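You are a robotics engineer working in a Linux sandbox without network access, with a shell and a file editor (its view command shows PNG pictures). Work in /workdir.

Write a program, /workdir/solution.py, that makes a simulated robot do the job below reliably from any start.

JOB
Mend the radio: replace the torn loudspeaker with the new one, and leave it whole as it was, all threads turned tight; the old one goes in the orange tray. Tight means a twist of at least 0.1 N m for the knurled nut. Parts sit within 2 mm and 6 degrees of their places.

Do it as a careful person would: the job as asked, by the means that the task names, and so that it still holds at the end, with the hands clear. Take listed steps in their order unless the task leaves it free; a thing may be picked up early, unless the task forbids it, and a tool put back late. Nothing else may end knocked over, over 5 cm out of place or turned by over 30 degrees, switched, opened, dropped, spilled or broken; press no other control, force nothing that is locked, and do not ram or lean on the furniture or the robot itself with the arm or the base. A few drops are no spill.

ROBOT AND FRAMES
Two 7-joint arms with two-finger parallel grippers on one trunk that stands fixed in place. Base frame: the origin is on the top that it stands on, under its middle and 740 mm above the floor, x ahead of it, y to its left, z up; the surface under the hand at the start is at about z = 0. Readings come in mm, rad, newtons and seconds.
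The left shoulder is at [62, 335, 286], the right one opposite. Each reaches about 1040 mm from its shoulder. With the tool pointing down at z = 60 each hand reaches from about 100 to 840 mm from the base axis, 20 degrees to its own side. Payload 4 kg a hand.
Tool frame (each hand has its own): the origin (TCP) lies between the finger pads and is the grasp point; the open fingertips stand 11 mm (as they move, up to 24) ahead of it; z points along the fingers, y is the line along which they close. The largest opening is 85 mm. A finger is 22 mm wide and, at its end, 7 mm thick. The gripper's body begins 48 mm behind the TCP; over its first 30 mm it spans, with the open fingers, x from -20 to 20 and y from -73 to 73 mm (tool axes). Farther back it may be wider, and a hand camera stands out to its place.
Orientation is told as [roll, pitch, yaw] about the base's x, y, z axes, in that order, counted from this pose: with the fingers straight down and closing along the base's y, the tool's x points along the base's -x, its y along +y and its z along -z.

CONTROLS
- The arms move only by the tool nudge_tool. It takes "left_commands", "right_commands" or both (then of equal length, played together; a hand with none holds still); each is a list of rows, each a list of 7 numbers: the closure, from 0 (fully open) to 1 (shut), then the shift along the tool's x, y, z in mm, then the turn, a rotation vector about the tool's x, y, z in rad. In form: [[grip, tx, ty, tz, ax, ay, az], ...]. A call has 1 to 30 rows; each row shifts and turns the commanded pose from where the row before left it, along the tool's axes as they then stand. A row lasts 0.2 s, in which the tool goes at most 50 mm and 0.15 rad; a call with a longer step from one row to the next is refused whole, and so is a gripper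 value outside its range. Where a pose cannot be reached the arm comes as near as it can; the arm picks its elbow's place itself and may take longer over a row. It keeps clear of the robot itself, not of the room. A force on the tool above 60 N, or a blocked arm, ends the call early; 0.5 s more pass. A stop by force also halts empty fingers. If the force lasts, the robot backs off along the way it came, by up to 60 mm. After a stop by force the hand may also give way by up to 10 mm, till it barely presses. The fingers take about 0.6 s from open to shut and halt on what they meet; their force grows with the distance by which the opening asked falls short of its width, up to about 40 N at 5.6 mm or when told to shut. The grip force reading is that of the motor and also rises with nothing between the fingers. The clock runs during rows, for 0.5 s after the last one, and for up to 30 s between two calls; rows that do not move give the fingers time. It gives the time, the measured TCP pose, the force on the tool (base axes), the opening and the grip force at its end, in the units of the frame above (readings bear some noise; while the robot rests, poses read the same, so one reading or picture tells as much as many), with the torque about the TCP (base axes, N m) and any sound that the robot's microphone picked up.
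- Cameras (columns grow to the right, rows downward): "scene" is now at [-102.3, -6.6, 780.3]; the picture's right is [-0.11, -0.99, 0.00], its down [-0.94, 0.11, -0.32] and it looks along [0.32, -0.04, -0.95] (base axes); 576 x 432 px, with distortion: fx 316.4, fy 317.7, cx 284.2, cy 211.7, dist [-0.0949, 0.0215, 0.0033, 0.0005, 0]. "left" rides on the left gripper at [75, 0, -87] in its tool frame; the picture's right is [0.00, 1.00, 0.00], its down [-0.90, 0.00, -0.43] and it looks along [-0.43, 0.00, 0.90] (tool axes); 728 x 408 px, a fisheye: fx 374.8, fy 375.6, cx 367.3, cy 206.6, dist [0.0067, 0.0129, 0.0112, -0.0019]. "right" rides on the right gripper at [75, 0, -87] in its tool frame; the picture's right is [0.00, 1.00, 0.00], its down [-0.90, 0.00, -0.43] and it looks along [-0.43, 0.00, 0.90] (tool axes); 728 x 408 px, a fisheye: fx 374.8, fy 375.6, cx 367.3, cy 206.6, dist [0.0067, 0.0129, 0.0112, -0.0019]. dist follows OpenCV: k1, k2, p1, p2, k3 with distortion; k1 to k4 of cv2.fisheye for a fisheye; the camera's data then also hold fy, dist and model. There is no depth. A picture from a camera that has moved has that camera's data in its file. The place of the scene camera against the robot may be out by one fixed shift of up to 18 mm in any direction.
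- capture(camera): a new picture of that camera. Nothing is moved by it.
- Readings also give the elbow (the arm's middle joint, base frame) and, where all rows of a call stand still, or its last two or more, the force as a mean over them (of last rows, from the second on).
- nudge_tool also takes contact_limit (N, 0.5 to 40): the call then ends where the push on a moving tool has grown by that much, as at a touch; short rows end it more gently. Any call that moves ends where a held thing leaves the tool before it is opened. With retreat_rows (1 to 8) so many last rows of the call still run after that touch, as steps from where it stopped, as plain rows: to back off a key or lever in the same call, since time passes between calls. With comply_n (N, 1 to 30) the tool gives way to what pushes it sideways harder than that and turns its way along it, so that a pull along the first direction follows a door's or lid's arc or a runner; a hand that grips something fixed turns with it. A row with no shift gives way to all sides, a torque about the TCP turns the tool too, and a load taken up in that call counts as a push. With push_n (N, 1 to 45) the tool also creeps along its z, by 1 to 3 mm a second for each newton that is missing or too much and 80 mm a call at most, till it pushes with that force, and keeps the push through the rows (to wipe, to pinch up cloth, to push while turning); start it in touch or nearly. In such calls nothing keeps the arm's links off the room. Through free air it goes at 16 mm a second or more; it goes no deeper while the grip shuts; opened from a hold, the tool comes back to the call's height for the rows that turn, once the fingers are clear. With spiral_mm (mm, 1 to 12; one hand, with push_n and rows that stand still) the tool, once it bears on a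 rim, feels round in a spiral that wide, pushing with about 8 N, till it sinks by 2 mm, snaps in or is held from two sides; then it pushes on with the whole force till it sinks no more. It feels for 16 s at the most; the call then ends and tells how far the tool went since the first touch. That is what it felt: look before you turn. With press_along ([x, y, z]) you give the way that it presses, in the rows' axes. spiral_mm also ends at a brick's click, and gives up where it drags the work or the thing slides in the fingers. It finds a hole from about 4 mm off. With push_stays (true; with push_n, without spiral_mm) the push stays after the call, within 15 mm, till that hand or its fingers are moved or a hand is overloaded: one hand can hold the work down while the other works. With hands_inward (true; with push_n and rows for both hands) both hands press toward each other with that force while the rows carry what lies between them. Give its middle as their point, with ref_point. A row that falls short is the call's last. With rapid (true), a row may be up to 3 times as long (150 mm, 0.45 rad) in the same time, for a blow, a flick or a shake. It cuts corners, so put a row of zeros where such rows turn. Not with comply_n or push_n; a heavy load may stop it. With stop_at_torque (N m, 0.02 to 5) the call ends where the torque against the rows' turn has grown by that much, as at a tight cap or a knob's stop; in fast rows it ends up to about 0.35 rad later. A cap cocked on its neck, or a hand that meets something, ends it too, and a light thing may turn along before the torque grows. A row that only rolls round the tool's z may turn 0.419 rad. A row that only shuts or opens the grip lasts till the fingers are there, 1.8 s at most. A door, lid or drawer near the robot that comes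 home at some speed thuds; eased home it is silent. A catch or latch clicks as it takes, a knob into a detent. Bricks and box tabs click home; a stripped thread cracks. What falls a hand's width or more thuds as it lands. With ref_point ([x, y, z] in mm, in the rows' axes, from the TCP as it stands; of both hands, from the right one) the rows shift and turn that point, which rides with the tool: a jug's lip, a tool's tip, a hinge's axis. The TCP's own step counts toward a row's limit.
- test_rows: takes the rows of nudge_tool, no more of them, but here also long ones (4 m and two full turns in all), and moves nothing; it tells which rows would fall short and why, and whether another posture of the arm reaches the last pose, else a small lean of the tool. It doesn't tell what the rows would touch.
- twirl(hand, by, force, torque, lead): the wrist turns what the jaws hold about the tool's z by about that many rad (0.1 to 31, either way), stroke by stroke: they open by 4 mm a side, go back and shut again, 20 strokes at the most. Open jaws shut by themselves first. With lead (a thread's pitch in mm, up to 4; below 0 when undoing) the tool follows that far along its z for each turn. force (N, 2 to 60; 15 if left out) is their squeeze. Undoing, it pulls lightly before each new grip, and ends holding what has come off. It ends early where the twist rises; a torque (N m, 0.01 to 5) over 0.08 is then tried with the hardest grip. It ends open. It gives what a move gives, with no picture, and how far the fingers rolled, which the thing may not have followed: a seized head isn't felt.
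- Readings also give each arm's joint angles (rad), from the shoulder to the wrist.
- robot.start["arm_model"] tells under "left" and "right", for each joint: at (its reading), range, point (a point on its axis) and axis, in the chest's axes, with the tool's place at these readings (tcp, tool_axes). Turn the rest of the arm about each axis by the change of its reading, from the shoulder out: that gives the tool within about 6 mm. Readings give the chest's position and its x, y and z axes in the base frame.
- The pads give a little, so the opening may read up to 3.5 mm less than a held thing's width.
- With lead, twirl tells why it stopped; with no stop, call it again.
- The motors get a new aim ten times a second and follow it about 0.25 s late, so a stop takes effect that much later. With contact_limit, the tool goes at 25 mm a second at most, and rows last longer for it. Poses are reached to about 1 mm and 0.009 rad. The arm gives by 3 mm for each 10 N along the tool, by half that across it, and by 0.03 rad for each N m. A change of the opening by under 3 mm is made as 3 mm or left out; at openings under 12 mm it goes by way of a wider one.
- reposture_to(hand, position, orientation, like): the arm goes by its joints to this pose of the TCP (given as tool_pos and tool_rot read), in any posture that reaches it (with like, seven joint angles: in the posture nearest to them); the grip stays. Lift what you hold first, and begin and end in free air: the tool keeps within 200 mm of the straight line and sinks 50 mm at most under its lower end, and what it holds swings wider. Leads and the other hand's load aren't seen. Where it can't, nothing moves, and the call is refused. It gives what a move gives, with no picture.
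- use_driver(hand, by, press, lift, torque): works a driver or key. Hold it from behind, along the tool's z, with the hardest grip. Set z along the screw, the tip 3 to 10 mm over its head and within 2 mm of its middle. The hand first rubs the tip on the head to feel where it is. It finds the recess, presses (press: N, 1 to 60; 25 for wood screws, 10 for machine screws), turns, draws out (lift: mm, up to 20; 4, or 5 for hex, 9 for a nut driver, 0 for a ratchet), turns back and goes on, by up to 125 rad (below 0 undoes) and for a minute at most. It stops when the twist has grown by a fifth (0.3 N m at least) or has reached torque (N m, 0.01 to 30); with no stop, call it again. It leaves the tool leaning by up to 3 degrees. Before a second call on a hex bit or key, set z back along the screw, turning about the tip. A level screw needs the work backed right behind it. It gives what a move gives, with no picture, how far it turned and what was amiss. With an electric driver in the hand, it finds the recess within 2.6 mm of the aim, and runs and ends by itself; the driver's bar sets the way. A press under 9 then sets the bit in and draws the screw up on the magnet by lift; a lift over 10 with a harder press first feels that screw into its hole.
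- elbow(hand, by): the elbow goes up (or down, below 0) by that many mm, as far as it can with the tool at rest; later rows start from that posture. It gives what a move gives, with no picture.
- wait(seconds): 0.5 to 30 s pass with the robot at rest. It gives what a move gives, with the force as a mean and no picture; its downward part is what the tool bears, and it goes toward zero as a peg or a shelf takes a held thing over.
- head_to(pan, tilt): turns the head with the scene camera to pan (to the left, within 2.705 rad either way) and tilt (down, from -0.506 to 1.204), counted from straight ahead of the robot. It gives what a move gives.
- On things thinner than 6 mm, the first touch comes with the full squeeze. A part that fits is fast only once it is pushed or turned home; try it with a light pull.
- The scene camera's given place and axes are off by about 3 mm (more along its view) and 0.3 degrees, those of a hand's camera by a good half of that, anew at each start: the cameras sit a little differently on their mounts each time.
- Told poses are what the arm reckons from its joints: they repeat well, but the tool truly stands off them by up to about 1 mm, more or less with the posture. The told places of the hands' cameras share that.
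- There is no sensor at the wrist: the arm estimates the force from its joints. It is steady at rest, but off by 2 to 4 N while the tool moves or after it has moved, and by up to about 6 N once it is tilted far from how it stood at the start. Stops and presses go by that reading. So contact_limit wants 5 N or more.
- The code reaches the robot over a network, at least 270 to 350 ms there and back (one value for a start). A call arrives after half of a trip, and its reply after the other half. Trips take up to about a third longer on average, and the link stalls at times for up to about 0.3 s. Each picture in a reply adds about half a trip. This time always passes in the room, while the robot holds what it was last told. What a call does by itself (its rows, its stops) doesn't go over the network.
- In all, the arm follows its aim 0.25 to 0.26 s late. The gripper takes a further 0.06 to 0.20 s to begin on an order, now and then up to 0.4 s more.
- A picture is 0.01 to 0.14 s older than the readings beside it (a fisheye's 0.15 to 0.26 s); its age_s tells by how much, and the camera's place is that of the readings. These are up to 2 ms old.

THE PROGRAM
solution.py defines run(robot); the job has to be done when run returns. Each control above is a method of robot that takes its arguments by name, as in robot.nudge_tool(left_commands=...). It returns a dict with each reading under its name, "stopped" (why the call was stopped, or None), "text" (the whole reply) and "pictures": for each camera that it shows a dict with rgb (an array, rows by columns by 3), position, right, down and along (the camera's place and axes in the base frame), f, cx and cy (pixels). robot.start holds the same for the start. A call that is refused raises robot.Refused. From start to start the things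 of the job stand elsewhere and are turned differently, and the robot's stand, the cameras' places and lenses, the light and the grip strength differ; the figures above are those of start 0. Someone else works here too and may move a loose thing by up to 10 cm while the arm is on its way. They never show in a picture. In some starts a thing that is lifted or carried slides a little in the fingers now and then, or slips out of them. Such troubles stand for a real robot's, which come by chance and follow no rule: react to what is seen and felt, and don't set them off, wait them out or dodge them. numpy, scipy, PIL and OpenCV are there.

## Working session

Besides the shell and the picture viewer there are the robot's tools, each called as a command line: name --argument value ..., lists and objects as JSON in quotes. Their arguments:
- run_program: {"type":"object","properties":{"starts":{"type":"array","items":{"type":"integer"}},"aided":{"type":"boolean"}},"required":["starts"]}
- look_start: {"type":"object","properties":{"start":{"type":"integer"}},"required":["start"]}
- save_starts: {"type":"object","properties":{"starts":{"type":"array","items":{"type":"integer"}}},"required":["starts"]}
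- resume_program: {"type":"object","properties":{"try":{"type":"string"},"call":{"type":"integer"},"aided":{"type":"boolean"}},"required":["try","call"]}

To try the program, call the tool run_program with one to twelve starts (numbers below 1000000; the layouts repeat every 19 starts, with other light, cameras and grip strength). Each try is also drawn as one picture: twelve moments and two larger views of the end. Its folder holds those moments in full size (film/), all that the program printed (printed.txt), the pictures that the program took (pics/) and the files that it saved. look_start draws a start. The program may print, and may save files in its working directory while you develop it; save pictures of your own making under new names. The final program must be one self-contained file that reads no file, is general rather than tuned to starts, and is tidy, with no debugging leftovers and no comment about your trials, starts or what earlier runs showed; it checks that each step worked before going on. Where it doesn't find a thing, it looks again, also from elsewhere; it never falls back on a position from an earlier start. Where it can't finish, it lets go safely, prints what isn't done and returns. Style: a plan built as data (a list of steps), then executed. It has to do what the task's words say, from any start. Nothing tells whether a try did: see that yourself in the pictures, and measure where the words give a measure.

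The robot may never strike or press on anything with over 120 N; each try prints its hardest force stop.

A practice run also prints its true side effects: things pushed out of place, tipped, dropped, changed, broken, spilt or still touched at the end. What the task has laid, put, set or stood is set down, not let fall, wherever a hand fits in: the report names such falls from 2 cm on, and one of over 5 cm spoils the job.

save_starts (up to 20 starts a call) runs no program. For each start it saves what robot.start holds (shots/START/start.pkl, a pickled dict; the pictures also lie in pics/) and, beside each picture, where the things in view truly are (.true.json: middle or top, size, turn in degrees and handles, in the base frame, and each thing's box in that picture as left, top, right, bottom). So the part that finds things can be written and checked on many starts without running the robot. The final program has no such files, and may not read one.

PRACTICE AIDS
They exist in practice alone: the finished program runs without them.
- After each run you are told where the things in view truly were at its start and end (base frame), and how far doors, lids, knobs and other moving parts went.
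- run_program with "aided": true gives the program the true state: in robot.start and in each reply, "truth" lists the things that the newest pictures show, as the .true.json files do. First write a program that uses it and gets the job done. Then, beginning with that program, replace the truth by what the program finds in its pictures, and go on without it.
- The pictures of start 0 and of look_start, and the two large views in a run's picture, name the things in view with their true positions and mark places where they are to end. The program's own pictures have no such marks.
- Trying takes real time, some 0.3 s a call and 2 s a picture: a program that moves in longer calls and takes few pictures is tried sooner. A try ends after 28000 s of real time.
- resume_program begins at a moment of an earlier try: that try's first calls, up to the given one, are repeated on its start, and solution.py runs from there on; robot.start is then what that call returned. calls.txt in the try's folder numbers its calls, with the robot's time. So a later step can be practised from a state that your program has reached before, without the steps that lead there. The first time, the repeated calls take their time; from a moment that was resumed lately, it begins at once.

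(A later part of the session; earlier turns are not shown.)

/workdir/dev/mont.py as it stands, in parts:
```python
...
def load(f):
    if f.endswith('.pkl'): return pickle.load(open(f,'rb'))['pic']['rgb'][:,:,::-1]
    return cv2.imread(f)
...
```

```bash
cd /workdir; cat dev/lib.py dev/common.py dev/truths.py dev/p2.py; cat dev/v1.py; cat dev/v4.py
```

```text
import glob,sys,pickle,os
import numpy as np
np.set_printoptions(precision=2, suppress=True, linewidth=170)
SRC=''.join(open(f).read() for f in sorted(glob.glob('/workdir/src/*.py')))
open('/tmp/sol_all.py','w').write(SRC)
exec(compile(SRC,'/tmp/sol_all.py','exec'))
from lib import *
import time,json
from truths import truths
def T(tr,name): return [t for t in tr if t['name']==name and 'centre' in t]
def meas(r,h): return pose_from(np.array(r[h+'_tool_pos']),Rotation.from_euler('xyz',r[h+'_tool_rot']).as_matrix()@DOWN)
def robot_spheres(r,model=None):
    arms={h:Arm((model or r['arm_model'])[h],np.array(r['chest position'])) for h in HANDS}
    out=[MAST[:-1]]
    for h in HANDS:
        w=r[h+'_grip_width']; out.append(carried(np.vstack([finger_spheres(w),palm_spheres(w)]),meas(r,h)[None])[0])
        out.append(link_spheres(arms[h].forward(np.array(r[h+'_joint angles']))[0][None])[0])
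        out.append(rod((*arms[h].shoulder[:2],20),arms[h].shoulder,48))
    out+= [rod((0,0,10),(0,0,40),52),rod((-60,0,90),(60,0,90),34)]
    return np.vstack(out)
def start(s): return pickle.load(open(f'/workdir/shots/{s}/start.pkl','rb'))
import json,glob,numpy as np
def truths(s):
    out={}
    for k in (s,s%19,s%19+19,s%19+38):
        for f in glob.glob(f'/workdir/shots/{k}/pics/*.true.json'):
            for t in json.load(open(f))['things']:
                if 'centre' in t: out.setdefault(t['name'],t)
    return out
if __name__=='__main__':
    for l in range(19):
        for s in (l,l+19,l+38):
            o={}
            for f in glob.glob(f'/workdir/shots/{s}/pics/*.true.json'):
                for t in json.load(open(f))['things']:
                    if 'centre' in t: o[t['name']]=t
            if l<6 or l in (7,9,16,18): print(s,[(n[:3],[int(v) for v in o[n]['centre'][:2]],int(o[n]['yaw'])) for n in ('radio case','new loudspeaker','orange tray','leaflet') if n in o])

import pickle
np.set_printoptions(precision=2, suppress=True, linewidth=160)
def meas(r,h): return pose_from(np.array(r[h+'_tool_pos']),Rotation.from_euler('xyz',r[h+'_tool_rot']).as_matrix()@DOWN)
def rows_of(a,ps,grip):
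    P=np.vstack([a,ps]); A=axes_of(P)
    return [[grip,*map(float,A[i].T@(P[i+1,:3]-P[i,:3])),*map(float,Rotation.from_matrix(A[i].T@A[i+1]).as_rotvec())] for i in range(len(ps))]
def run(robot):
    r=robot.start; arms={h:Arm(r['arm_model'][h],np.array(r['chest position'])) for h in HANDS}
    S={'r':r}; SG={'left':1,'right':-1}
    def Q(h): return np.array(S['r'][h+'_joint angles'])
    def cur(h):
        p=meas(S['r'],h); d=p[:2]-arms[h].shoulder[:2]; ref=SG[h]*(math.pi-Q(h)[6])+math.atan2(d[1],d[0]); p[3]=ref+wrap(p[3]-ref); return p
    def mv(h,goal,grip=0.0):
        a=cur(h); ps=between(a,goal,45,0.14)
        f=arms[h].follow(Q(h),ps,0.02)
        if f is None: print('no way',h,goal); return
        rows=rows_of(a,ps,grip)
        for i in range(0,len(rows),30): S['r']=robot.nudge_tool(**{h+'_commands':rows[i:i+30]})
        print(h,S['r']['time'],cur(h),Q(h),'qerr',np.abs(f[0][-1]-Q(h)).max().round(3),S['r']['stopped'])
    D=math.radians
    for h,s in (('left',1),('right',-1)):
        print(h,'start',cur(h),Q(h))
        mv(h,at_height(cur(h),380)); mv(h,pose_of((330,s*290),420,cur(h)[3])); mv(h,pose_of((330,s*290),420,s*D(150)))
        goal=pose_of((330,s*290),420,s*D(150))
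        like=arms[h].follow(np.array([0,-0.2,0,1.4,0,1.5,0.4]),[goal]*4,0.0)[0][-1]
        J=np.linspace(Q(h),like,12); dev=[np.linalg.norm(arms[h].forward(q)[2]-goal[:3]) for q in J]
        S['r']=robot.reposture_to(hand=h,position=goal[:3].tolist(),orientation=[0,0,float(wrap(goal[3]))],like=like.tolist())
        print('  like',like,'got',Q(h),'dev',max(dev),S['r']['time'],cur(h),[l for l in S['r']['text'].split('\n') if not l.startswith(('left_','right_','time','chest','head'))])
        mv(h,pose_of((360,s*335),420,s*D(150)))
    S['r']=robot.head_to(pan=0.0,tilt=1.204); print(S['r']['time'],list(S['r']['pictures']))
    k=robot.capture(camera='scene'); pickle.dump({'pic':k['pictures']['scene'],'read':{x:v for x,v in S['r'].items() if x!='pictures'},'truth':k.get('truth')},open('s0.pkl','wb'))
from common import *
RADIO=np.vstack([raised(PANEL.outline,22)]+[raised(circle(11,16,count=12),48,s*70) for s in (-1,1)])
for s in range(57):
    r=start(s); tr=truths(s)
    v=View(r['pictures']['scene'],np.zeros(3)).hiding(robot_spheres(r)); t0=time.process_time(); line=f'{s%19:2d} '
    lf=sorted([v.best_match(LEAFLET.outline,LEAFLET.tint,(x,0),0,220,np.radians(np.arange(-30,31,3)+a),True) for x,a in ((330,-90),(-150,90))],key=lambda f:-f.score*f.seen)
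    L=lf[0]; t=tr.get('leaflet'); 
    c=L.xy+heading(L.yaw+math.pi/2)*96.5
    line+=f'leaf {math.degrees(L.yaw):4.0f} {L.score:.2f}/{lf[1].score:.2f} seen {L.seen:.2f} '+(f'err {(c-t["centre"][:2]).round()}' if t else str(L.xy.round()))
    hull=placed(np.array([[x,y,z,0,0,0,0] for x in (-210,210) for y,z in ((0,0),(157,265))],float),L.xy,L.yaw,0)[:,:3]
    tb=v.tinted(-0.12,0.06); g=np.stack(np.meshgrid(np.arange(-200,600,5.),np.arange(-250,250,5.),[0.0],indexing='ij'),-1)[:,:,0]
    cl=v.sample(v.clear,g,cv2.INTER_NEAREST)>0; rows=g[:,0,0][((tb.sample(tb.rgb,g)[...,0]>150)&cl).sum(1)>np.maximum(0.3*cl.sum(1),8)]
    line+=f' tb {rows.min() if L.xy[0]>0 else rows.max():.0f}'
    v=v.hiding(hulls=[hull])
    for name,o,yaws,turns in (('orange tray',TRAY.outline,np.radians(np.arange(0,180,6)),True),('radio case',RADIO,np.radians(np.arange(0,360,4)),True),('new loudspeaker',SPEAKER.outline,[0],False)):
        a=v.best_match(o,TRAY.tint if name[0]=='o' else (),(130,0),0,340,yaws,turns); t=tr.get(name)
        line+=f' | {name[:3]} {a.score:.2f} '+(f'{(a.xy-t["centre"][:2]).round()}'+(f' {wrap(math.degrees(a.yaw)-t["yaw"],360 if name[0]=="r" else 180):.0f}' if turns else '') if t else str(a.xy.round()))
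        if name[0]!='n':
            l,w,h=(190,58,36) if name[0]=='r' else (110,90,26)
            v=v.hiding(hulls=[placed(np.array([[x*l/2,y*w/2,z,0,0,0,0] for x in (-1,1) for y in (-1,1) for z in (0,h)],float),a.xy,a.yaw,0)[:,:3]])
    print(line)
from common import *
rng=np.random.default_rng(0); res={}
for f in sorted(glob.glob('/workdir/runs/01[2-9]_start0/*.pkl')+glob.glob('/workdir/runs/00[3-9]*/[kgnr]*.pkl')):
    d=pickle.load(open(f,'rb')); pic=d['pic']; tr=d.get('truth') or d['read'].get('truth')
    if pic['model']!='fisheye' or not tr: continue
    v=View(pic,np.zeros(3))
    A=v.axes@np.array([[0,1,0],[-0.9,0,-0.43],[-0.43,0,0.9]]); tcp=v.origin-A@[75,0,-87]
    held=[t for t in tr if 'centre' in t and np.linalg.norm(np.array(t['centre'])-tcp)<35 and t['foot_top_z'][0]>55]
    w=held[0]['size'][1] if held else 65
    pose=pose_from(tcp,Rotation.from_matrix(A).as_matrix())
    v=v.hiding(carried(np.vstack([finger_spheres(w),palm_spheres(w)]),pose[None])[0])
    case=T(tr,'radio case'); pan=T(tr,'radio front panel')
    closed=case and pan and abs(pan[0]['foot_top_z'][0]-22)<2
    for t in tr:
        if 'centre' not in t: continue
        n=t['name']; sh={'radio knob':KNOB,'knurled nut':NUT,'radio front panel':PANEL,'clamp ring':RING,'new loudspeaker':SPEAKER,'radio case':CASE}.get(n)
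        if sh is None or t['tilt']>3 or np.linalg.norm(np.array(t['centre'][:2])-tcp[:2])>(90 if sh.length>100 else 50): continue
        if closed and (sh in (CASE,RING) or (sh is NUT and t['foot_top_z'][0]<45 and t['foot_top_z'][0]>30)): continue
        o=np.vstack([CASE.outline,CASE_INSIDE]) if sh is CASE else sh.outline
        yaw=math.radians(t['yaw']); g=np.array(t['centre'][:2])+rng.uniform(-4,4,2); t0=time.process_time()
        a=v.best_match(o,(),g,t['foot_top_z'][0],12,yaw+np.radians(np.arange(-6,7,2)+0.7) if sh.period else [0],bool(sh.period))
        b=v.fit(o,a.xy,a.yaw,a.base,bool(sh.period),True)
        neg=v.best_match(o,(),g+rng.choice([-1,1],2)*(28 if sh.length<100 else 25),t['foot_top_z'][0],12,yaw+np.radians(np.arange(-6,7,2)+0.7) if sh.period else [0],bool(sh.period))
        e=A.T@np.r_[a.xy-t['centre'][:2],0]
        res.setdefault(n,[]).append(f"{f[14:17]}/{f.split('/')[-1][:-4]:3s} z{t['foot_top_z'][0]:3.0f} {'H' if t in held else ' '} e{e[:2].round(1)} y{math.degrees(wrap(a.yaw-yaw)) if sh.period else 0:.1f} s{a.score:.2f} v{a.seen:.2f} dz{b.base-a.base:.1f} neg{neg.score:.2f}")
for n,l in res.items():
    print(n)
    for i in range(0,min(len(l),28),2): print('   ',' | '.join(l[i:i+2]))
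```

View /workdir/start0/pics/000_scene.png

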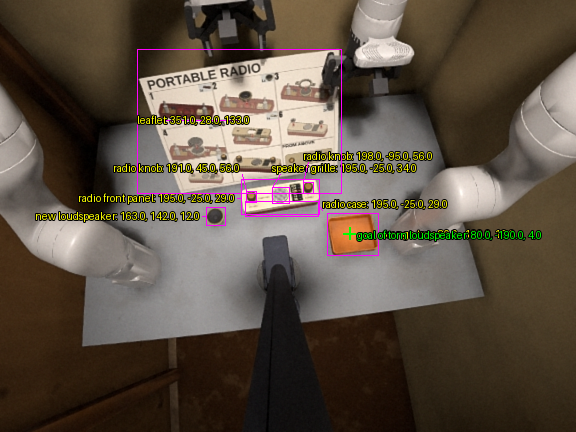

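```bash
cd /workdir; ls runs; ls runs/019_start0 runs/019_start0/pics runs/018_start0 runs/017_start0 runs/016_start0; cat dev/base.py; cat dev/mont.py; python3 -c "
import json;print(json.dumps(json.load(open('shots/0/pics/000_scene.true.json')))[:3500])"
```

```text
002_start1
003_start5
004_start8
005_start0
006_start0
007_start0
008_start0
009_start0
010_start0
011_start0
012_start0
013_start0
014_start0
015_start0
016_start0
017_start0
018_start0
019_start0
020_start0
020_start16
023_start15
023_start22
023_start38
023_start47
runs/016_start0:
calls.txt
d0.pkl
d1.pkl
d2.pkl
d3.pkl
film
film.png
pics
printed.txt
solution.py

runs/017_start0:
calls.txt
d3.pkl
film
film.png
pics
printed.txt
solution.py

runs/018_start0:
calls.txt
film
film.png
pics
printed.txt
solution.py

runs/019_start0:
calls.txt
e0.pkl
film
film.png
pics
printed.txt
solution.py

runs/019_start0/pics:
349_left.json
349_left.png
import numpy as np, cv2, pickle, os, time
from scipy.spatial.transform import Rotation as Rot
np.set_printoptions(precision=2, suppress=True, linewidth=160)
R0 = np.diag([-1.0, 1.0, -1.0])
def rot_of(rpy): return Rot.from_euler('xyz', rpy).as_matrix() @ R0
def rpy_of(R): return Rot.from_matrix(R @ R0).as_euler('xyz')
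def down(yaw, pitch=0.0, roll=0.0):
    return Rot.from_euler('xyz', [np.radians(roll), np.radians(pitch), np.radians(yaw)]).as_matrix() @ R0
class Bot:
    def __init__(s, robot):
        s.r = robot; s.last = robot.start; s.grip = {h: 1 - robot.start[h + '_grip_width'] / 85.0 if robot.start[h + '_grip_width']<84 else 0.0 for h in ('left', 'right')}; s.n = 0
    def pos(s, h): return np.array(s.last[h + '_tool_pos'], float)
    def rot(s, h): return rot_of(s.last[h + '_tool_rot'])
    def rep(s, h, tag=''):
        r = s.last
        print(tag, h, 't', r['time'], 'pos', r[h + '_tool_pos'], 'rot', np.degrees(r[h + '_tool_rot']), 'F', r[h + '_wrist_force'], 'M', r[h + '_moment'], 'w', r[h + '_grip_width'], 'gf', r[h + '_gripper_force'], 'q', np.array(r[h+'_joint angles']), 'e', np.round(r[h+'_elbow']))
        ex = [l for l in r['text'].split('\n') if not l.startswith(('left_', 'right_', 'time', 'chest', 'head', 'pictures', 'left joints', 'right joints'))]
        if ex: print('     ', ex)
    def rows(s, h, p, R=None, grip=None, step=40.0, astep=0.14, p0=None, Ra=None):
        p0 = s.pos(h) if p0 is None else p0; Ra = s.rot(h) if Ra is None else Ra
        R = Ra if R is None else R
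        g = s.grip[h] if grip is None else grip
        rv = Rot.from_matrix(Ra.T @ R).as_rotvec()
        d = np.asarray(p, float) - p0
        n = int(max(1, np.ceil(np.linalg.norm(d) / step), np.ceil(np.linalg.norm(rv) / astep)))
        out = []
        for i in range(n):
            Ri = Ra @ Rot.from_rotvec(rv * i / n).as_matrix()
            out.append([float(g)] + list(map(float, Ri.T @ d / n)) + list(map(float, rv / n)))
        return out
    def send(s, h, rows, **kw):
        for i in range(0, len(rows), 30):
            s.last = s.r.nudge_tool(**{h + '_commands': rows[i:i + 30]}, **kw)
            s.grip[h] = rows[i:i+30][-1][0]
            if s.last['stopped']: break
        return s.last
    def move(s, h, p, R=None, grip=None, step=40.0, tag='move', **kw):
        s.send(h, s.rows(h, p, R, grip, step), **kw); s.rep(h, tag); return s.last
    def jaw(s, h, width, tag='jaw'):
        s.send(h, [[float(np.clip(1 - width / 85.0, 0, 1)), 0, 0, 0, 0, 0, 0]]); s.rep(h, tag); return s.last
    def snap(s, cam, name=None):
        r = s.r.capture(camera=cam)
        p = r['pictures'][cam]
        if name:
            pickle.dump({'pic': p, 'read': {k: v for k, v in r.items() if k != 'pictures'}}, open(name + '.pkl', 'wb'))
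        s.cap = r
        return p
    def truth(s, cam='scene', names=None):
        s.snap(cam)
        for t in s.cap.get('truth', []):
            if 'centre' in t and t['name'] not in ('leaflet',) and (names is None or any(n in t['name'] for n in names)):
                print('      T', t['name'], t['centre'], t['size'], t['yaw'], t['tilt'], t['foot_top_z'])
        return s.cap.get('truth', [])
    def tr(s, names=None, r=None):
        for t in (r or s.last).get('truth', []):
            if 'centre' in t and t['name'] not in ('leaflet',) and (names is None or any(n in t['name'] for n in names)):
                print('      T', t['name'], t['centre'], t['size'], t['yaw'], t['tilt'], t['foot_top_z'])
    def test(s, h, p, R, n=20):
        p0 = s.pos(h); d = np.linalg.norm(np.asarray(p) - p0)
        ang = np.linalg.norm(Rot.from_matrix(s.rot(h).T @ R).as_rotvec())
        rows = s.rows(h, p, R, step=d / n + 1e-3, astep=ang / n + 1e-3)
        r = s.r.test_rows(**{h + '_commands': rows}); print('test', h, p, len(rows), r['text']); return r
    def both(s, pl, Rl, pr, Rr, gl=None, gr=None, **kw):
        a = s.rows('left', pl, Rl, gl); c = s.rows('right', pr, Rr, gr)
        n = max(len(a), len(c))
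        a += [[a[-1][0]] + [0] * 6] * (n - len(a)); c += [[c[-1][0]] + [0] * 6] * (n - len(c))
        s.last = s.r.nudge_tool(left_commands=a, right_commands=c, **kw); s.grip = {'left': a[-1][0], 'right': c[-1][0]}
        s.rep('left', 'both'); s.rep('right', 'both')
def lean(R, toward_deg, by_deg):
    """lean the tool so that the wrist goes toward the given compass direction"""
    a = np.radians(toward_deg)
    return Rot.from_rotvec(np.radians(by_deg) * np.array([-np.sin(a), np.cos(a), 0])).as_matrix() @ R
def tfind(b,name,near=None,r=None):
    ts=[t for t in (r or b.last)['truth'] if name in t['name'] and 'centre' in t]
    if not ts: return None
    return ts[0] if near is None else min(ts,key=lambda t:np.linalg.norm(np.array(t['centre'][:2])-np.array(near)[:2]))
def go(b,h,p,R=None,**kw):
    b.send(h,b.rows(h,p,R,kw.pop('grip',None),kw.pop('step',45)),**kw)
def brief(b,h,tag,names=()):
    r=b.last; print(tag,'t',r['time'],r[h+'_tool_pos'],np.round(np.degrees(r[h+'_tool_rot']),1),'F',r[h+'_wrist_force'],'Mz',r[h+'_moment'][2],'w',r[h+'_grip_width'],r['stopped'] and r['stopped'][:90],[l for l in r['text'].split('\n') if 'heard' in l or 'reach' in l or 'leant' in l])
    s=''
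    for n in names:
        t=tfind(b,n,b.pos(h))
        if t: s+=' | %s %s y%d t%d z%s'%(n,[int(v) for v in t['centre'][:2]],t['yaw'],t['tilt'],[int(v) for v in t['foot_top_z']])
    if s: print('      ',s)
def look(b,cam,name=None):
    p=b.snap(cam,name); b.last=dict(b.last); b.last['truth']=b.cap['truth']; return p
import sys,pickle,cv2,numpy as np
def load(f):
    if f.endswith('.pkl'): return pickle.load(open(f,'rb'))['pic']['rgb'][:,:,::-1]
    return cv2.imread(f)
def mont(fs,out,cols=2,scale=1.0,flip=True):
    ims=[]
    for f in fs:
        i=load(f)
        if flip and i.shape[1]==728: i=i[::-1,::-1]
        i=np.ascontiguousarray(i)
        if i.shape[:2]!=(408,728):
            j=np.zeros((408,728,3),np.uint8); k=cv2.resize(i,(int(i.shape[1]*408/i.shape[0]),408)); j[:,:k.shape[1]]=k[:,:728]; i=j
        i=cv2.resize(i,None,fx=scale,fy=scale,interpolation=cv2.INTER_CUBIC)
        cv2.putText(i,f.split('/')[-1],(5,18),0,0.55,(0,255,0),1)
        ims.append(i)
    while len(ims)%cols: ims.append(ims[0]*0)
    cv2.imwrite(out,np.vstack([np.hstack(ims[r:r+cols]) for r in range(0,len(ims),cols)]))
if __name__=='__main__':
    mont(sys.argv[4:],sys.argv[1],int(sys.argv[2]),float(sys.argv[3]))
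{"time_s": 0.0, "things": [{"name": "radio case", "centre": [195.0, -25.0, 29.0], "size": [190.0, 58.0, 58.0], "yaw": -87.0, "tilt": 0, "foot_top_z": [0.0, 58.0], "box": [245, 201, 318, 216]}, {"name": "new loudspeaker", "centre": [163.0, 142.0, 12.0], "size": [46.0, 46.0, 23.0], "yaw": -171.0, "tilt": 0, "foot_top_z": [0.0, 23.0], "box": [206, 207, 225, 225]}, {"name": "speaker grille", "centre": [195.0, -25.0, 34.0], "size": [49.0, 49.0, 11.0], "yaw": -87.0, "tilt": 0, "foot_top_z": [28.0, 39.0], "box": [272, 187, 289, 203]}, {"name": "radio front panel", "centre": [195.0, -25.0, 29.0], "size": [190.0, 58.0, 14.0], "yaw": -87.0, "tilt": 0, "foot_top_z": [22.0, 36.0], "box": [241, 179, 319, 214]}, {"name": "knurled nut", "centre": [191.0, 45.0, 40.0], "size": [19.0, 19.0, 8.0], "yaw": -87.0, "tilt": 0, "foot_top_z": [36.0, 44.0]}, {"name": "radio knob", "centre": [191.0, 45.0, 56.0], "size": [24.0, 24.0, 16.0], "yaw": -87.0, "tilt": 0, "foot_top_z": [48.0, 64.0], "box": [246, 191, 256, 202]}, {"name": "knurled nut", "centre": [198.0, -95.0, 40.0], "size": [19.0, 19.0, 8.0], "yaw": -87.0, "tilt": 0, "foot_top_z": [36.0, 44.0]}, {"name": "radio knob", "centre": [198.0, -95.0, 56.0], "size": [24.0, 24.0, 16.0], "yaw": -87.0, "tilt": 0, "foot_top_z": [48.0, 64.0], "box": [303, 182, 313, 193]}, {"name": "orange tray", "top": [80.0, -190.0, 4.0], "size": [100.0, 80.0], "yaw": -90.0}, {"name": "leaflet", "centre": [351.0, 28.0, 133.0], "size": [420.0, 193.0, 265.0], "yaw": -87.0, "tilt": 0, "foot_top_z": [0.0, 265.0], "box": [137, 49, 341, 193]}, {"name": "orange tray", "centre": [80.0, -190.0, 13.0], "size": [110.0, 90.0, 26.0], "yaw": -90.0, "tilt": 0, "foot_top_z": [0.0, 26.0], "box": [327, 213, 378, 255]}]}
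```

```bash
cd /workdir; for n in 12 13 14 15 16; do echo "--- e$n"; cat dev/e$n.py; done | head -230
```

```text
--- e12
def stroke(b,h,ang,dz=0.0,**kw):
    n=int(np.ceil(abs(ang)/0.41)); o=1-28/85
    rows=[[1,0,0,0,0,0,0]]+[[1,0,0,0,0,0,ang/n]]*n+[[o,0,0,0,0,0,0]]+[[o,0,0,0,0,0,-ang/n]]*n+[[o,0,0,dz,0,0,0]]
    b.send(h,rows,**kw)
def run(robot):
    b = Bot(robot); b.grip={'left':1-36/85,'right':0.15}
    h='right'; R=down(-84)
    go(b,h,[100,110,100],grip=0); go(b,h,[100,115,35]); look(b,h,'c0'); go(b,h,[100,115,35],down(-170)); look(b,h,'c1')
    b.test(h,[120,200,45],R); b.test(h,[120,200,45],down(-170))
    go(b,h,[125,-3,100],down(-150)); look(b,h,'c2'); c=tfind(b,'nut',[125,-3])['centre']
    go(b,h,[c[0],c[1],26],grip=1-34/85); go(b,h,b.pos(h),grip=1); brief(b,h,'shut',['nut']); go(b,h,[c[0],c[1],100])
    t=tfind(b,'case'); ax=np.array([np.cos(np.radians(-84)),np.sin(np.radians(-84)),0]); c=np.array([192.3,-26,0])-70*ax
    go(b,h,[c[0],c[1],95],down(-60)); go(b,h,[c[0],c[1],90],down(10)); look(b,h,'c3'); brief(b,h,'above',['nut','case'])
    go(b,h,[c[0],c[1],55],step=2,contact_limit=5); brief(b,h,'on',['nut','case']); look(b,h,'c4')
    for k in range(7):
        stroke(b,h,4.4,0.7); brief(b,h,'stroke %d'%k,['nut','case'])
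    for k in range(4):
        go(b,h,b.pos(h),grip=1); brief(b,h,'shut')
        b.send(h,[[1,0,0,0,0,0,0.15]]*28,stop_at_torque=0.15); brief(b,h,'slow %d'%k,['nut','case']); print(b.last['right_moment'])
        if b.last['stopped']: break
        go(b,h,b.pos(h),grip=1-28/85); b.send(h,[[1-28/85,0,0,0,0,0,-4.2/11]]*11+[[1-28/85,0,0,0.7,0,0,0]])
    look(b,h,'c5')
    for k in range(4):
        b.send(h,[[1,0,0,0,0,0,0.02]]*2+[[1,0,0,0,0,0,0]]*2); brief(b,h,'more %d'%k,['nut','case'])
    go(b,h,b.pos(h),grip=1-28/85); brief(b,h,'open',['nut','case'])
--- e13
def txt(r): return [l for l in r['text'].split('\n') if not l.startswith(('left', 'right', 'time', 'chest', 'head', 'pictures'))]
def run(robot):
    b = Bot(robot); b.grip={'left':1-36/85,'right':1-28/85}
    h='right'
    b.send(h,[[1-28/85,0,0,0,0,0,-0.2]]*2)
    b.send(h,[[1,0,0,0,0,0,0]]+[[1,0,0,0,0,0,0.4]]*8+[[1-28/85,0,0,0.7,0,0,0]]+[[1-28/85,0,0,0,0,0,-0.4]]*4); brief(b,h,'stroke',['nut','case'])
    for k in range(2):
        b.last=robot.twirl(hand=h,by=5.0,force=15,torque=0.15,lead=1); print(txt(b.last)); brief(b,h,'twirl',['nut','case'])
        if 'tight' in b.last['text'] or 'twist' in b.last['text']: break
    look(b,h,'d0')
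    # ring off the table
    p=b.pos(h); go(b,h,[p[0],p[1],100],grip=1-30/85); go(b,h,[p[0],p[1],100],down(-83)); go(b,h,[96,121,100],grip=1-56/85); look(b,h); t=tfind(b,'ring'); c=t['centre']
    go(b,h,[c[0],c[1],26]); go(b,h,[c[0],c[1],14],step=1.5,contact_limit=5); brief(b,h,'touch',['ring'])
    b.send(h,[[1-56/85,0,0,0,0,0,0]]*2+[[1,0,0,0,0,0,0]]*3,push_n=4); brief(b,h,'shut',['ring']); look(b,h,'d1')
    go(b,h,[c[0],c[1],50]); brief(b,h,'up',['ring']); look(b,h,'d2')
    go(b,h,[c[0],c[1],26]); go(b,h,[c[0],c[1],14],step=1.5,contact_limit=5); brief(b,h,'touch',['ring']); go(b,h,b.pos(h),grip=1-56/85); go(b,h,[c[0],c[1],100])
    # knob
    go(b,h,[125,49,100],down(-152),grip=1-36/85); look(b,h); c=tfind(b,'knob',[125,49])['centre']
    go(b,h,[c[0],c[1],26]); go(b,h,b.pos(h),grip=1); brief(b,h,'shut',['knob']); go(b,h,[c[0],c[1],100])
    c=tfind(b,'nut',[184,44])['centre']
    go(b,h,[c[0],c[1],100],down(-88)); look(b,h,'d3'); brief(b,h,'above',['knob','nut','case'])
    go(b,h,[c[0],c[1],66],step=2,contact_limit=5); brief(b,h,'on',['knob','nut','case'])
    for f in (10,20,30):
        b.send(h,[[1,0,0,0,0,0,0]]*6,push_n=f); brief(b,h,'push %d'%f,['knob','nut','case']); print(txt(b.last))
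    b.send(h,[[1,0,0,-3,0,0,0]]*3); brief(b,h,'pull',['knob','nut','case'])
--- e14
def txt(r): return [l for l in r['text'].split('\n') if not l.startswith(('left', 'right', 'time', 'chest', 'head', 'pictures'))]
def line(b,h,tag):
    n=tfind(b,'nut',b.pos(h)); c=tfind(b,'case'); r=b.last
    print(tag,r['time'],r[h+'_tool_pos'],'yaw %.1f'%np.degrees(r[h+'_tool_rot'][2]),'Fz',r[h+'_wrist_force'][2],'Mz',r[h+'_moment'][2],'w',r[h+'_grip_width'],'nut',n['yaw'],n['foot_top_z'][0],'case',c['yaw'],txt(r))
def run(robot):
    b = Bot(robot); b.grip={'left':1-36/85,'right':1-28/85}
    h='right'; o=1-28/85
    b.send(h,[[o,0,0,0,0,0,-0.2]]*2)
    b.send(h,[[1,0,0,0,0,0,0]]+[[1,0,0,0,0,0,0.4]]*10+[[o,0,0,0,0,0,0]]+[[o,0,0,0,0,0,-0.4]]*8); line(b,h,'stroke')
    p=b.pos(h); go(b,h,[p[0],p[1],63.5])
    b.send(h,[[1,0,0,0,0,0,0]]); line(b,h,'shut')
    b.send(h,[[1,0,0,0,0,0,0.05]]*3,push_n=18); line(b,h,'pre')
    for k in range(3):
        b.send(h,[[1,0,0,0,0,0,0.08]]*25,push_n=18,stop_at_torque=0.2); line(b,h,'turn')
        if b.last['stopped']: break
    b.last=robot.wait(seconds=1); line(b,h,'wait')
    b.send(h,[[o,0,0,0,0,0,0]]); b.last=robot.wait(seconds=1); line(b,h,'open')
    p=b.pos(h); go(b,h,[p[0],p[1],63.5]); b.send(h,[[1,0,0,0,0,0,0]]); line(b,h,'shut')
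    for k in range(8):
        b.send(h,[[1,0,0,0,0,0,0.04]]*2+[[1,0,0,0,0,0,0]]*3,push_n=25); line(b,h,'more')
    b.send(h,[[o,0,0,0,0,0,0]]); line(b,h,'open')
    p=b.pos(h); go(b,h,[p[0],p[1],100],grip=1-30/85); go(b,h,[p[0],p[1],100],down(-100))
    go(b,h,[125,49,100],down(-152),grip=1-36/85); look(b,h); c=tfind(b,'knob',[125,49])['centre']
    go(b,h,[c[0],c[1],26]); go(b,h,b.pos(h),grip=1); brief(b,h,'shut',['knob']); go(b,h,[c[0],c[1],100])
    c=tfind(b,'nut',[184,44])['centre']
    go(b,h,[c[0],c[1],100],down(-88)); look(b,h,'d3'); brief(b,h,'above',['knob','nut','case'])
    go(b,h,[c[0],c[1],66],step=2,contact_limit=5); brief(b,h,'on',['knob','nut','case'])
    for f in (10,20,30):
        b.send(h,[[1,0,0,0,0,0,0]]*6,push_n=f); brief(b,h,'push %d'%f,['knob','nut','case']); print(txt(b.last))
    b.send(h,[[1,0,0,-3,0,0,0]]*5); brief(b,h,'pull',['knob','nut','case'])
--- e15
def txt(r): return [l for l in r['text'].split('\n') if not l.startswith(('left', 'right', 'time', 'chest', 'head', 'pictures'))]
def line(b,h,tag):
    n=tfind(b,'nut',b.pos(h)); c=tfind(b,'case'); r=b.last
    print(tag,r['time'],r[h+'_tool_pos'],'yaw %.1f'%np.degrees(r[h+'_tool_rot'][2]),'Fz',r[h+'_wrist_force'][2],'Mz',r[h+'_moment'][2],'w',r[h+'_grip_width'],'rel',(n['yaw']-c['yaw'])%360,n['foot_top_z'][0],'case',c['yaw'],txt(r))
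def run(robot):
    b = Bot(robot); b.grip={'left':1-36/85,'right':1-28/85}
    h='right'; o=1-28/85
    p=b.pos(h); go(b,h,[p[0]-0.6,p[1],63.0],down(-122.4+90)); look(b,h)
    b.send(h,[[1,0,0,0,0,0,0]]); line(b,h,'shut')
    b.send(h,[[1,0,0,0,0,0,0.25]]*4); line(b,h,'pre')
    for k in range(30):
        b.send(h,[[1,0,0,0,0,0,0.04]]*2+[[1,0,0,0,0,0,0]]*2,push_n=20); line(b,h,'more')
    b.send(h,[[o,0,0,0,0,0,0]]); line(b,h,'open')
--- e16
def txt(r): return [l for l in r['text'].split('\n') if not l.startswith(('left', 'right', 'time', 'chest', 'head', 'pictures'))]
def line(b,h,tag):
    n=tfind(b,'nut',b.pos(h)); c=tfind(b,'case'); r=b.last
    print(tag,r['time'],r[h+'_tool_pos'][2],'yaw %.1f'%np.degrees(r[h+'_tool_rot'][2]),'Fz',r[h+'_wrist_force'][2],r['right_wrist_force'][2],'Mz',r[h+'_moment'][2],'w',r[h+'_grip_width'],'rel',(n['yaw']-c['yaw'])%360,'case',c['yaw'],txt(r))
def run(robot):
    b = Bot(robot); b.grip={'left':1-36/85,'right':1-28/85}
    h='right'; o=1-28/85
    b.send(h,[[o,0,0,-25,0,0,0]]*2); brief(b,h,'up')
    Rh=lean(down(-250),-90,5)
    go(b,h,[186,-70,105],down(-170),grip=1); go(b,h,[186,-70,70],Rh); go(b,h,[186,-70,52],step=2,contact_limit=6); brief(b,h,'touch')
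    b.send(h,[[1,0,0,4,0,0,0]]); brief(b,h,'press')
    h='left'
    go(b,h,[200,150,250],down(230),grip=o); go(b,h,[185,46,105],down(275)); look(b,h,'e0'); c=tfind(b,'nut',[185,46])['centre']
    go(b,h,[c[0],c[1],62.5]); brief(b,h,'at',['nut','case'])
    b.send(h,[[1,0,0,0,0,0,0]]+[[1,0,0,0,0,0,0.25]]*4+[[o,0,0,0,0,0,0]]+[[o,0,0,0,0,0,-0.25]]*4); line(b,h,'pre')
    for j in range(3):
        b.send(h,[[1,0,0,0,0,0,0]]); line(b,h,'shut')
        for k in range(10):
            b.send(h,[[1,0,0,0,0,0,0.075]]*2+[[1,0,0,0,0,0,0]]*2); line(b,h,'more')
        b.send(h,[[o,0,0,0,0,0,0]]+[[o,0,0,0,0,0,0]]*2); line(b,h,'open')
        b.send(h,[[o,0,0,0,0,0,-0.3]]*5)
```

```bash
cd /workdir; ls runs/01[2-9]*/*.pkl; python3 dev/mont.py /tmp/m.png 2 1.0 runs/016_start0/d0.pkl runs/016_start0/d1.pkl runs/016_start0/d2.pkl runs/016_start0/d3.pkl runs/019_start0/e0.pkl runs/023_start38/s0.pkl
```

```text
runs/012_start0/i0.pkl
runs/012_start0/i1.pkl
runs/012_start0/n3.pkl
runs/012_start0/n4.pkl
runs/012_start0/n5.pkl
runs/012_start0/p0.pkl
runs/012_start0/p1.pkl
runs/012_start0/p2.pkl
runs/013_start0/a0.pkl
runs/013_start0/a1.pkl
runs/013_start0/a2.pkl
runs/013_start0/a3.pkl
runs/013_start0/a4.pkl
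runs/013_start0/a5.pkl
runs/013_start0/a6.pkl
runs/013_start0/a7.pkl
runs/013_start0/a8.pkl
runs/014_start0/b0.pkl
runs/014_start0/b1.pkl
runs/014_start0/b10.pkl
runs/014_start0/b2.pkl
runs/014_start0/b3.pkl
runs/014_start0/b4.pkl
runs/014_start0/b5.pkl
runs/014_start0/b6.pkl
runs/014_start0/b7.pkl
runs/014_start0/b8.pkl
runs/014_start0/b9.pkl
runs/015_start0/c0.pkl
runs/015_start0/c1.pkl
runs/015_start0/c2.pkl
runs/015_start0/c3.pkl
runs/015_start0/c4.pkl
runs/015_start0/c5.pkl
runs/016_start0/d0.pkl
runs/016_start0/d1.pkl
runs/016_start0/d2.pkl
runs/016_start0/d3.pkl
runs/017_start0/d3.pkl
runs/019_start0/e0.pkl
```

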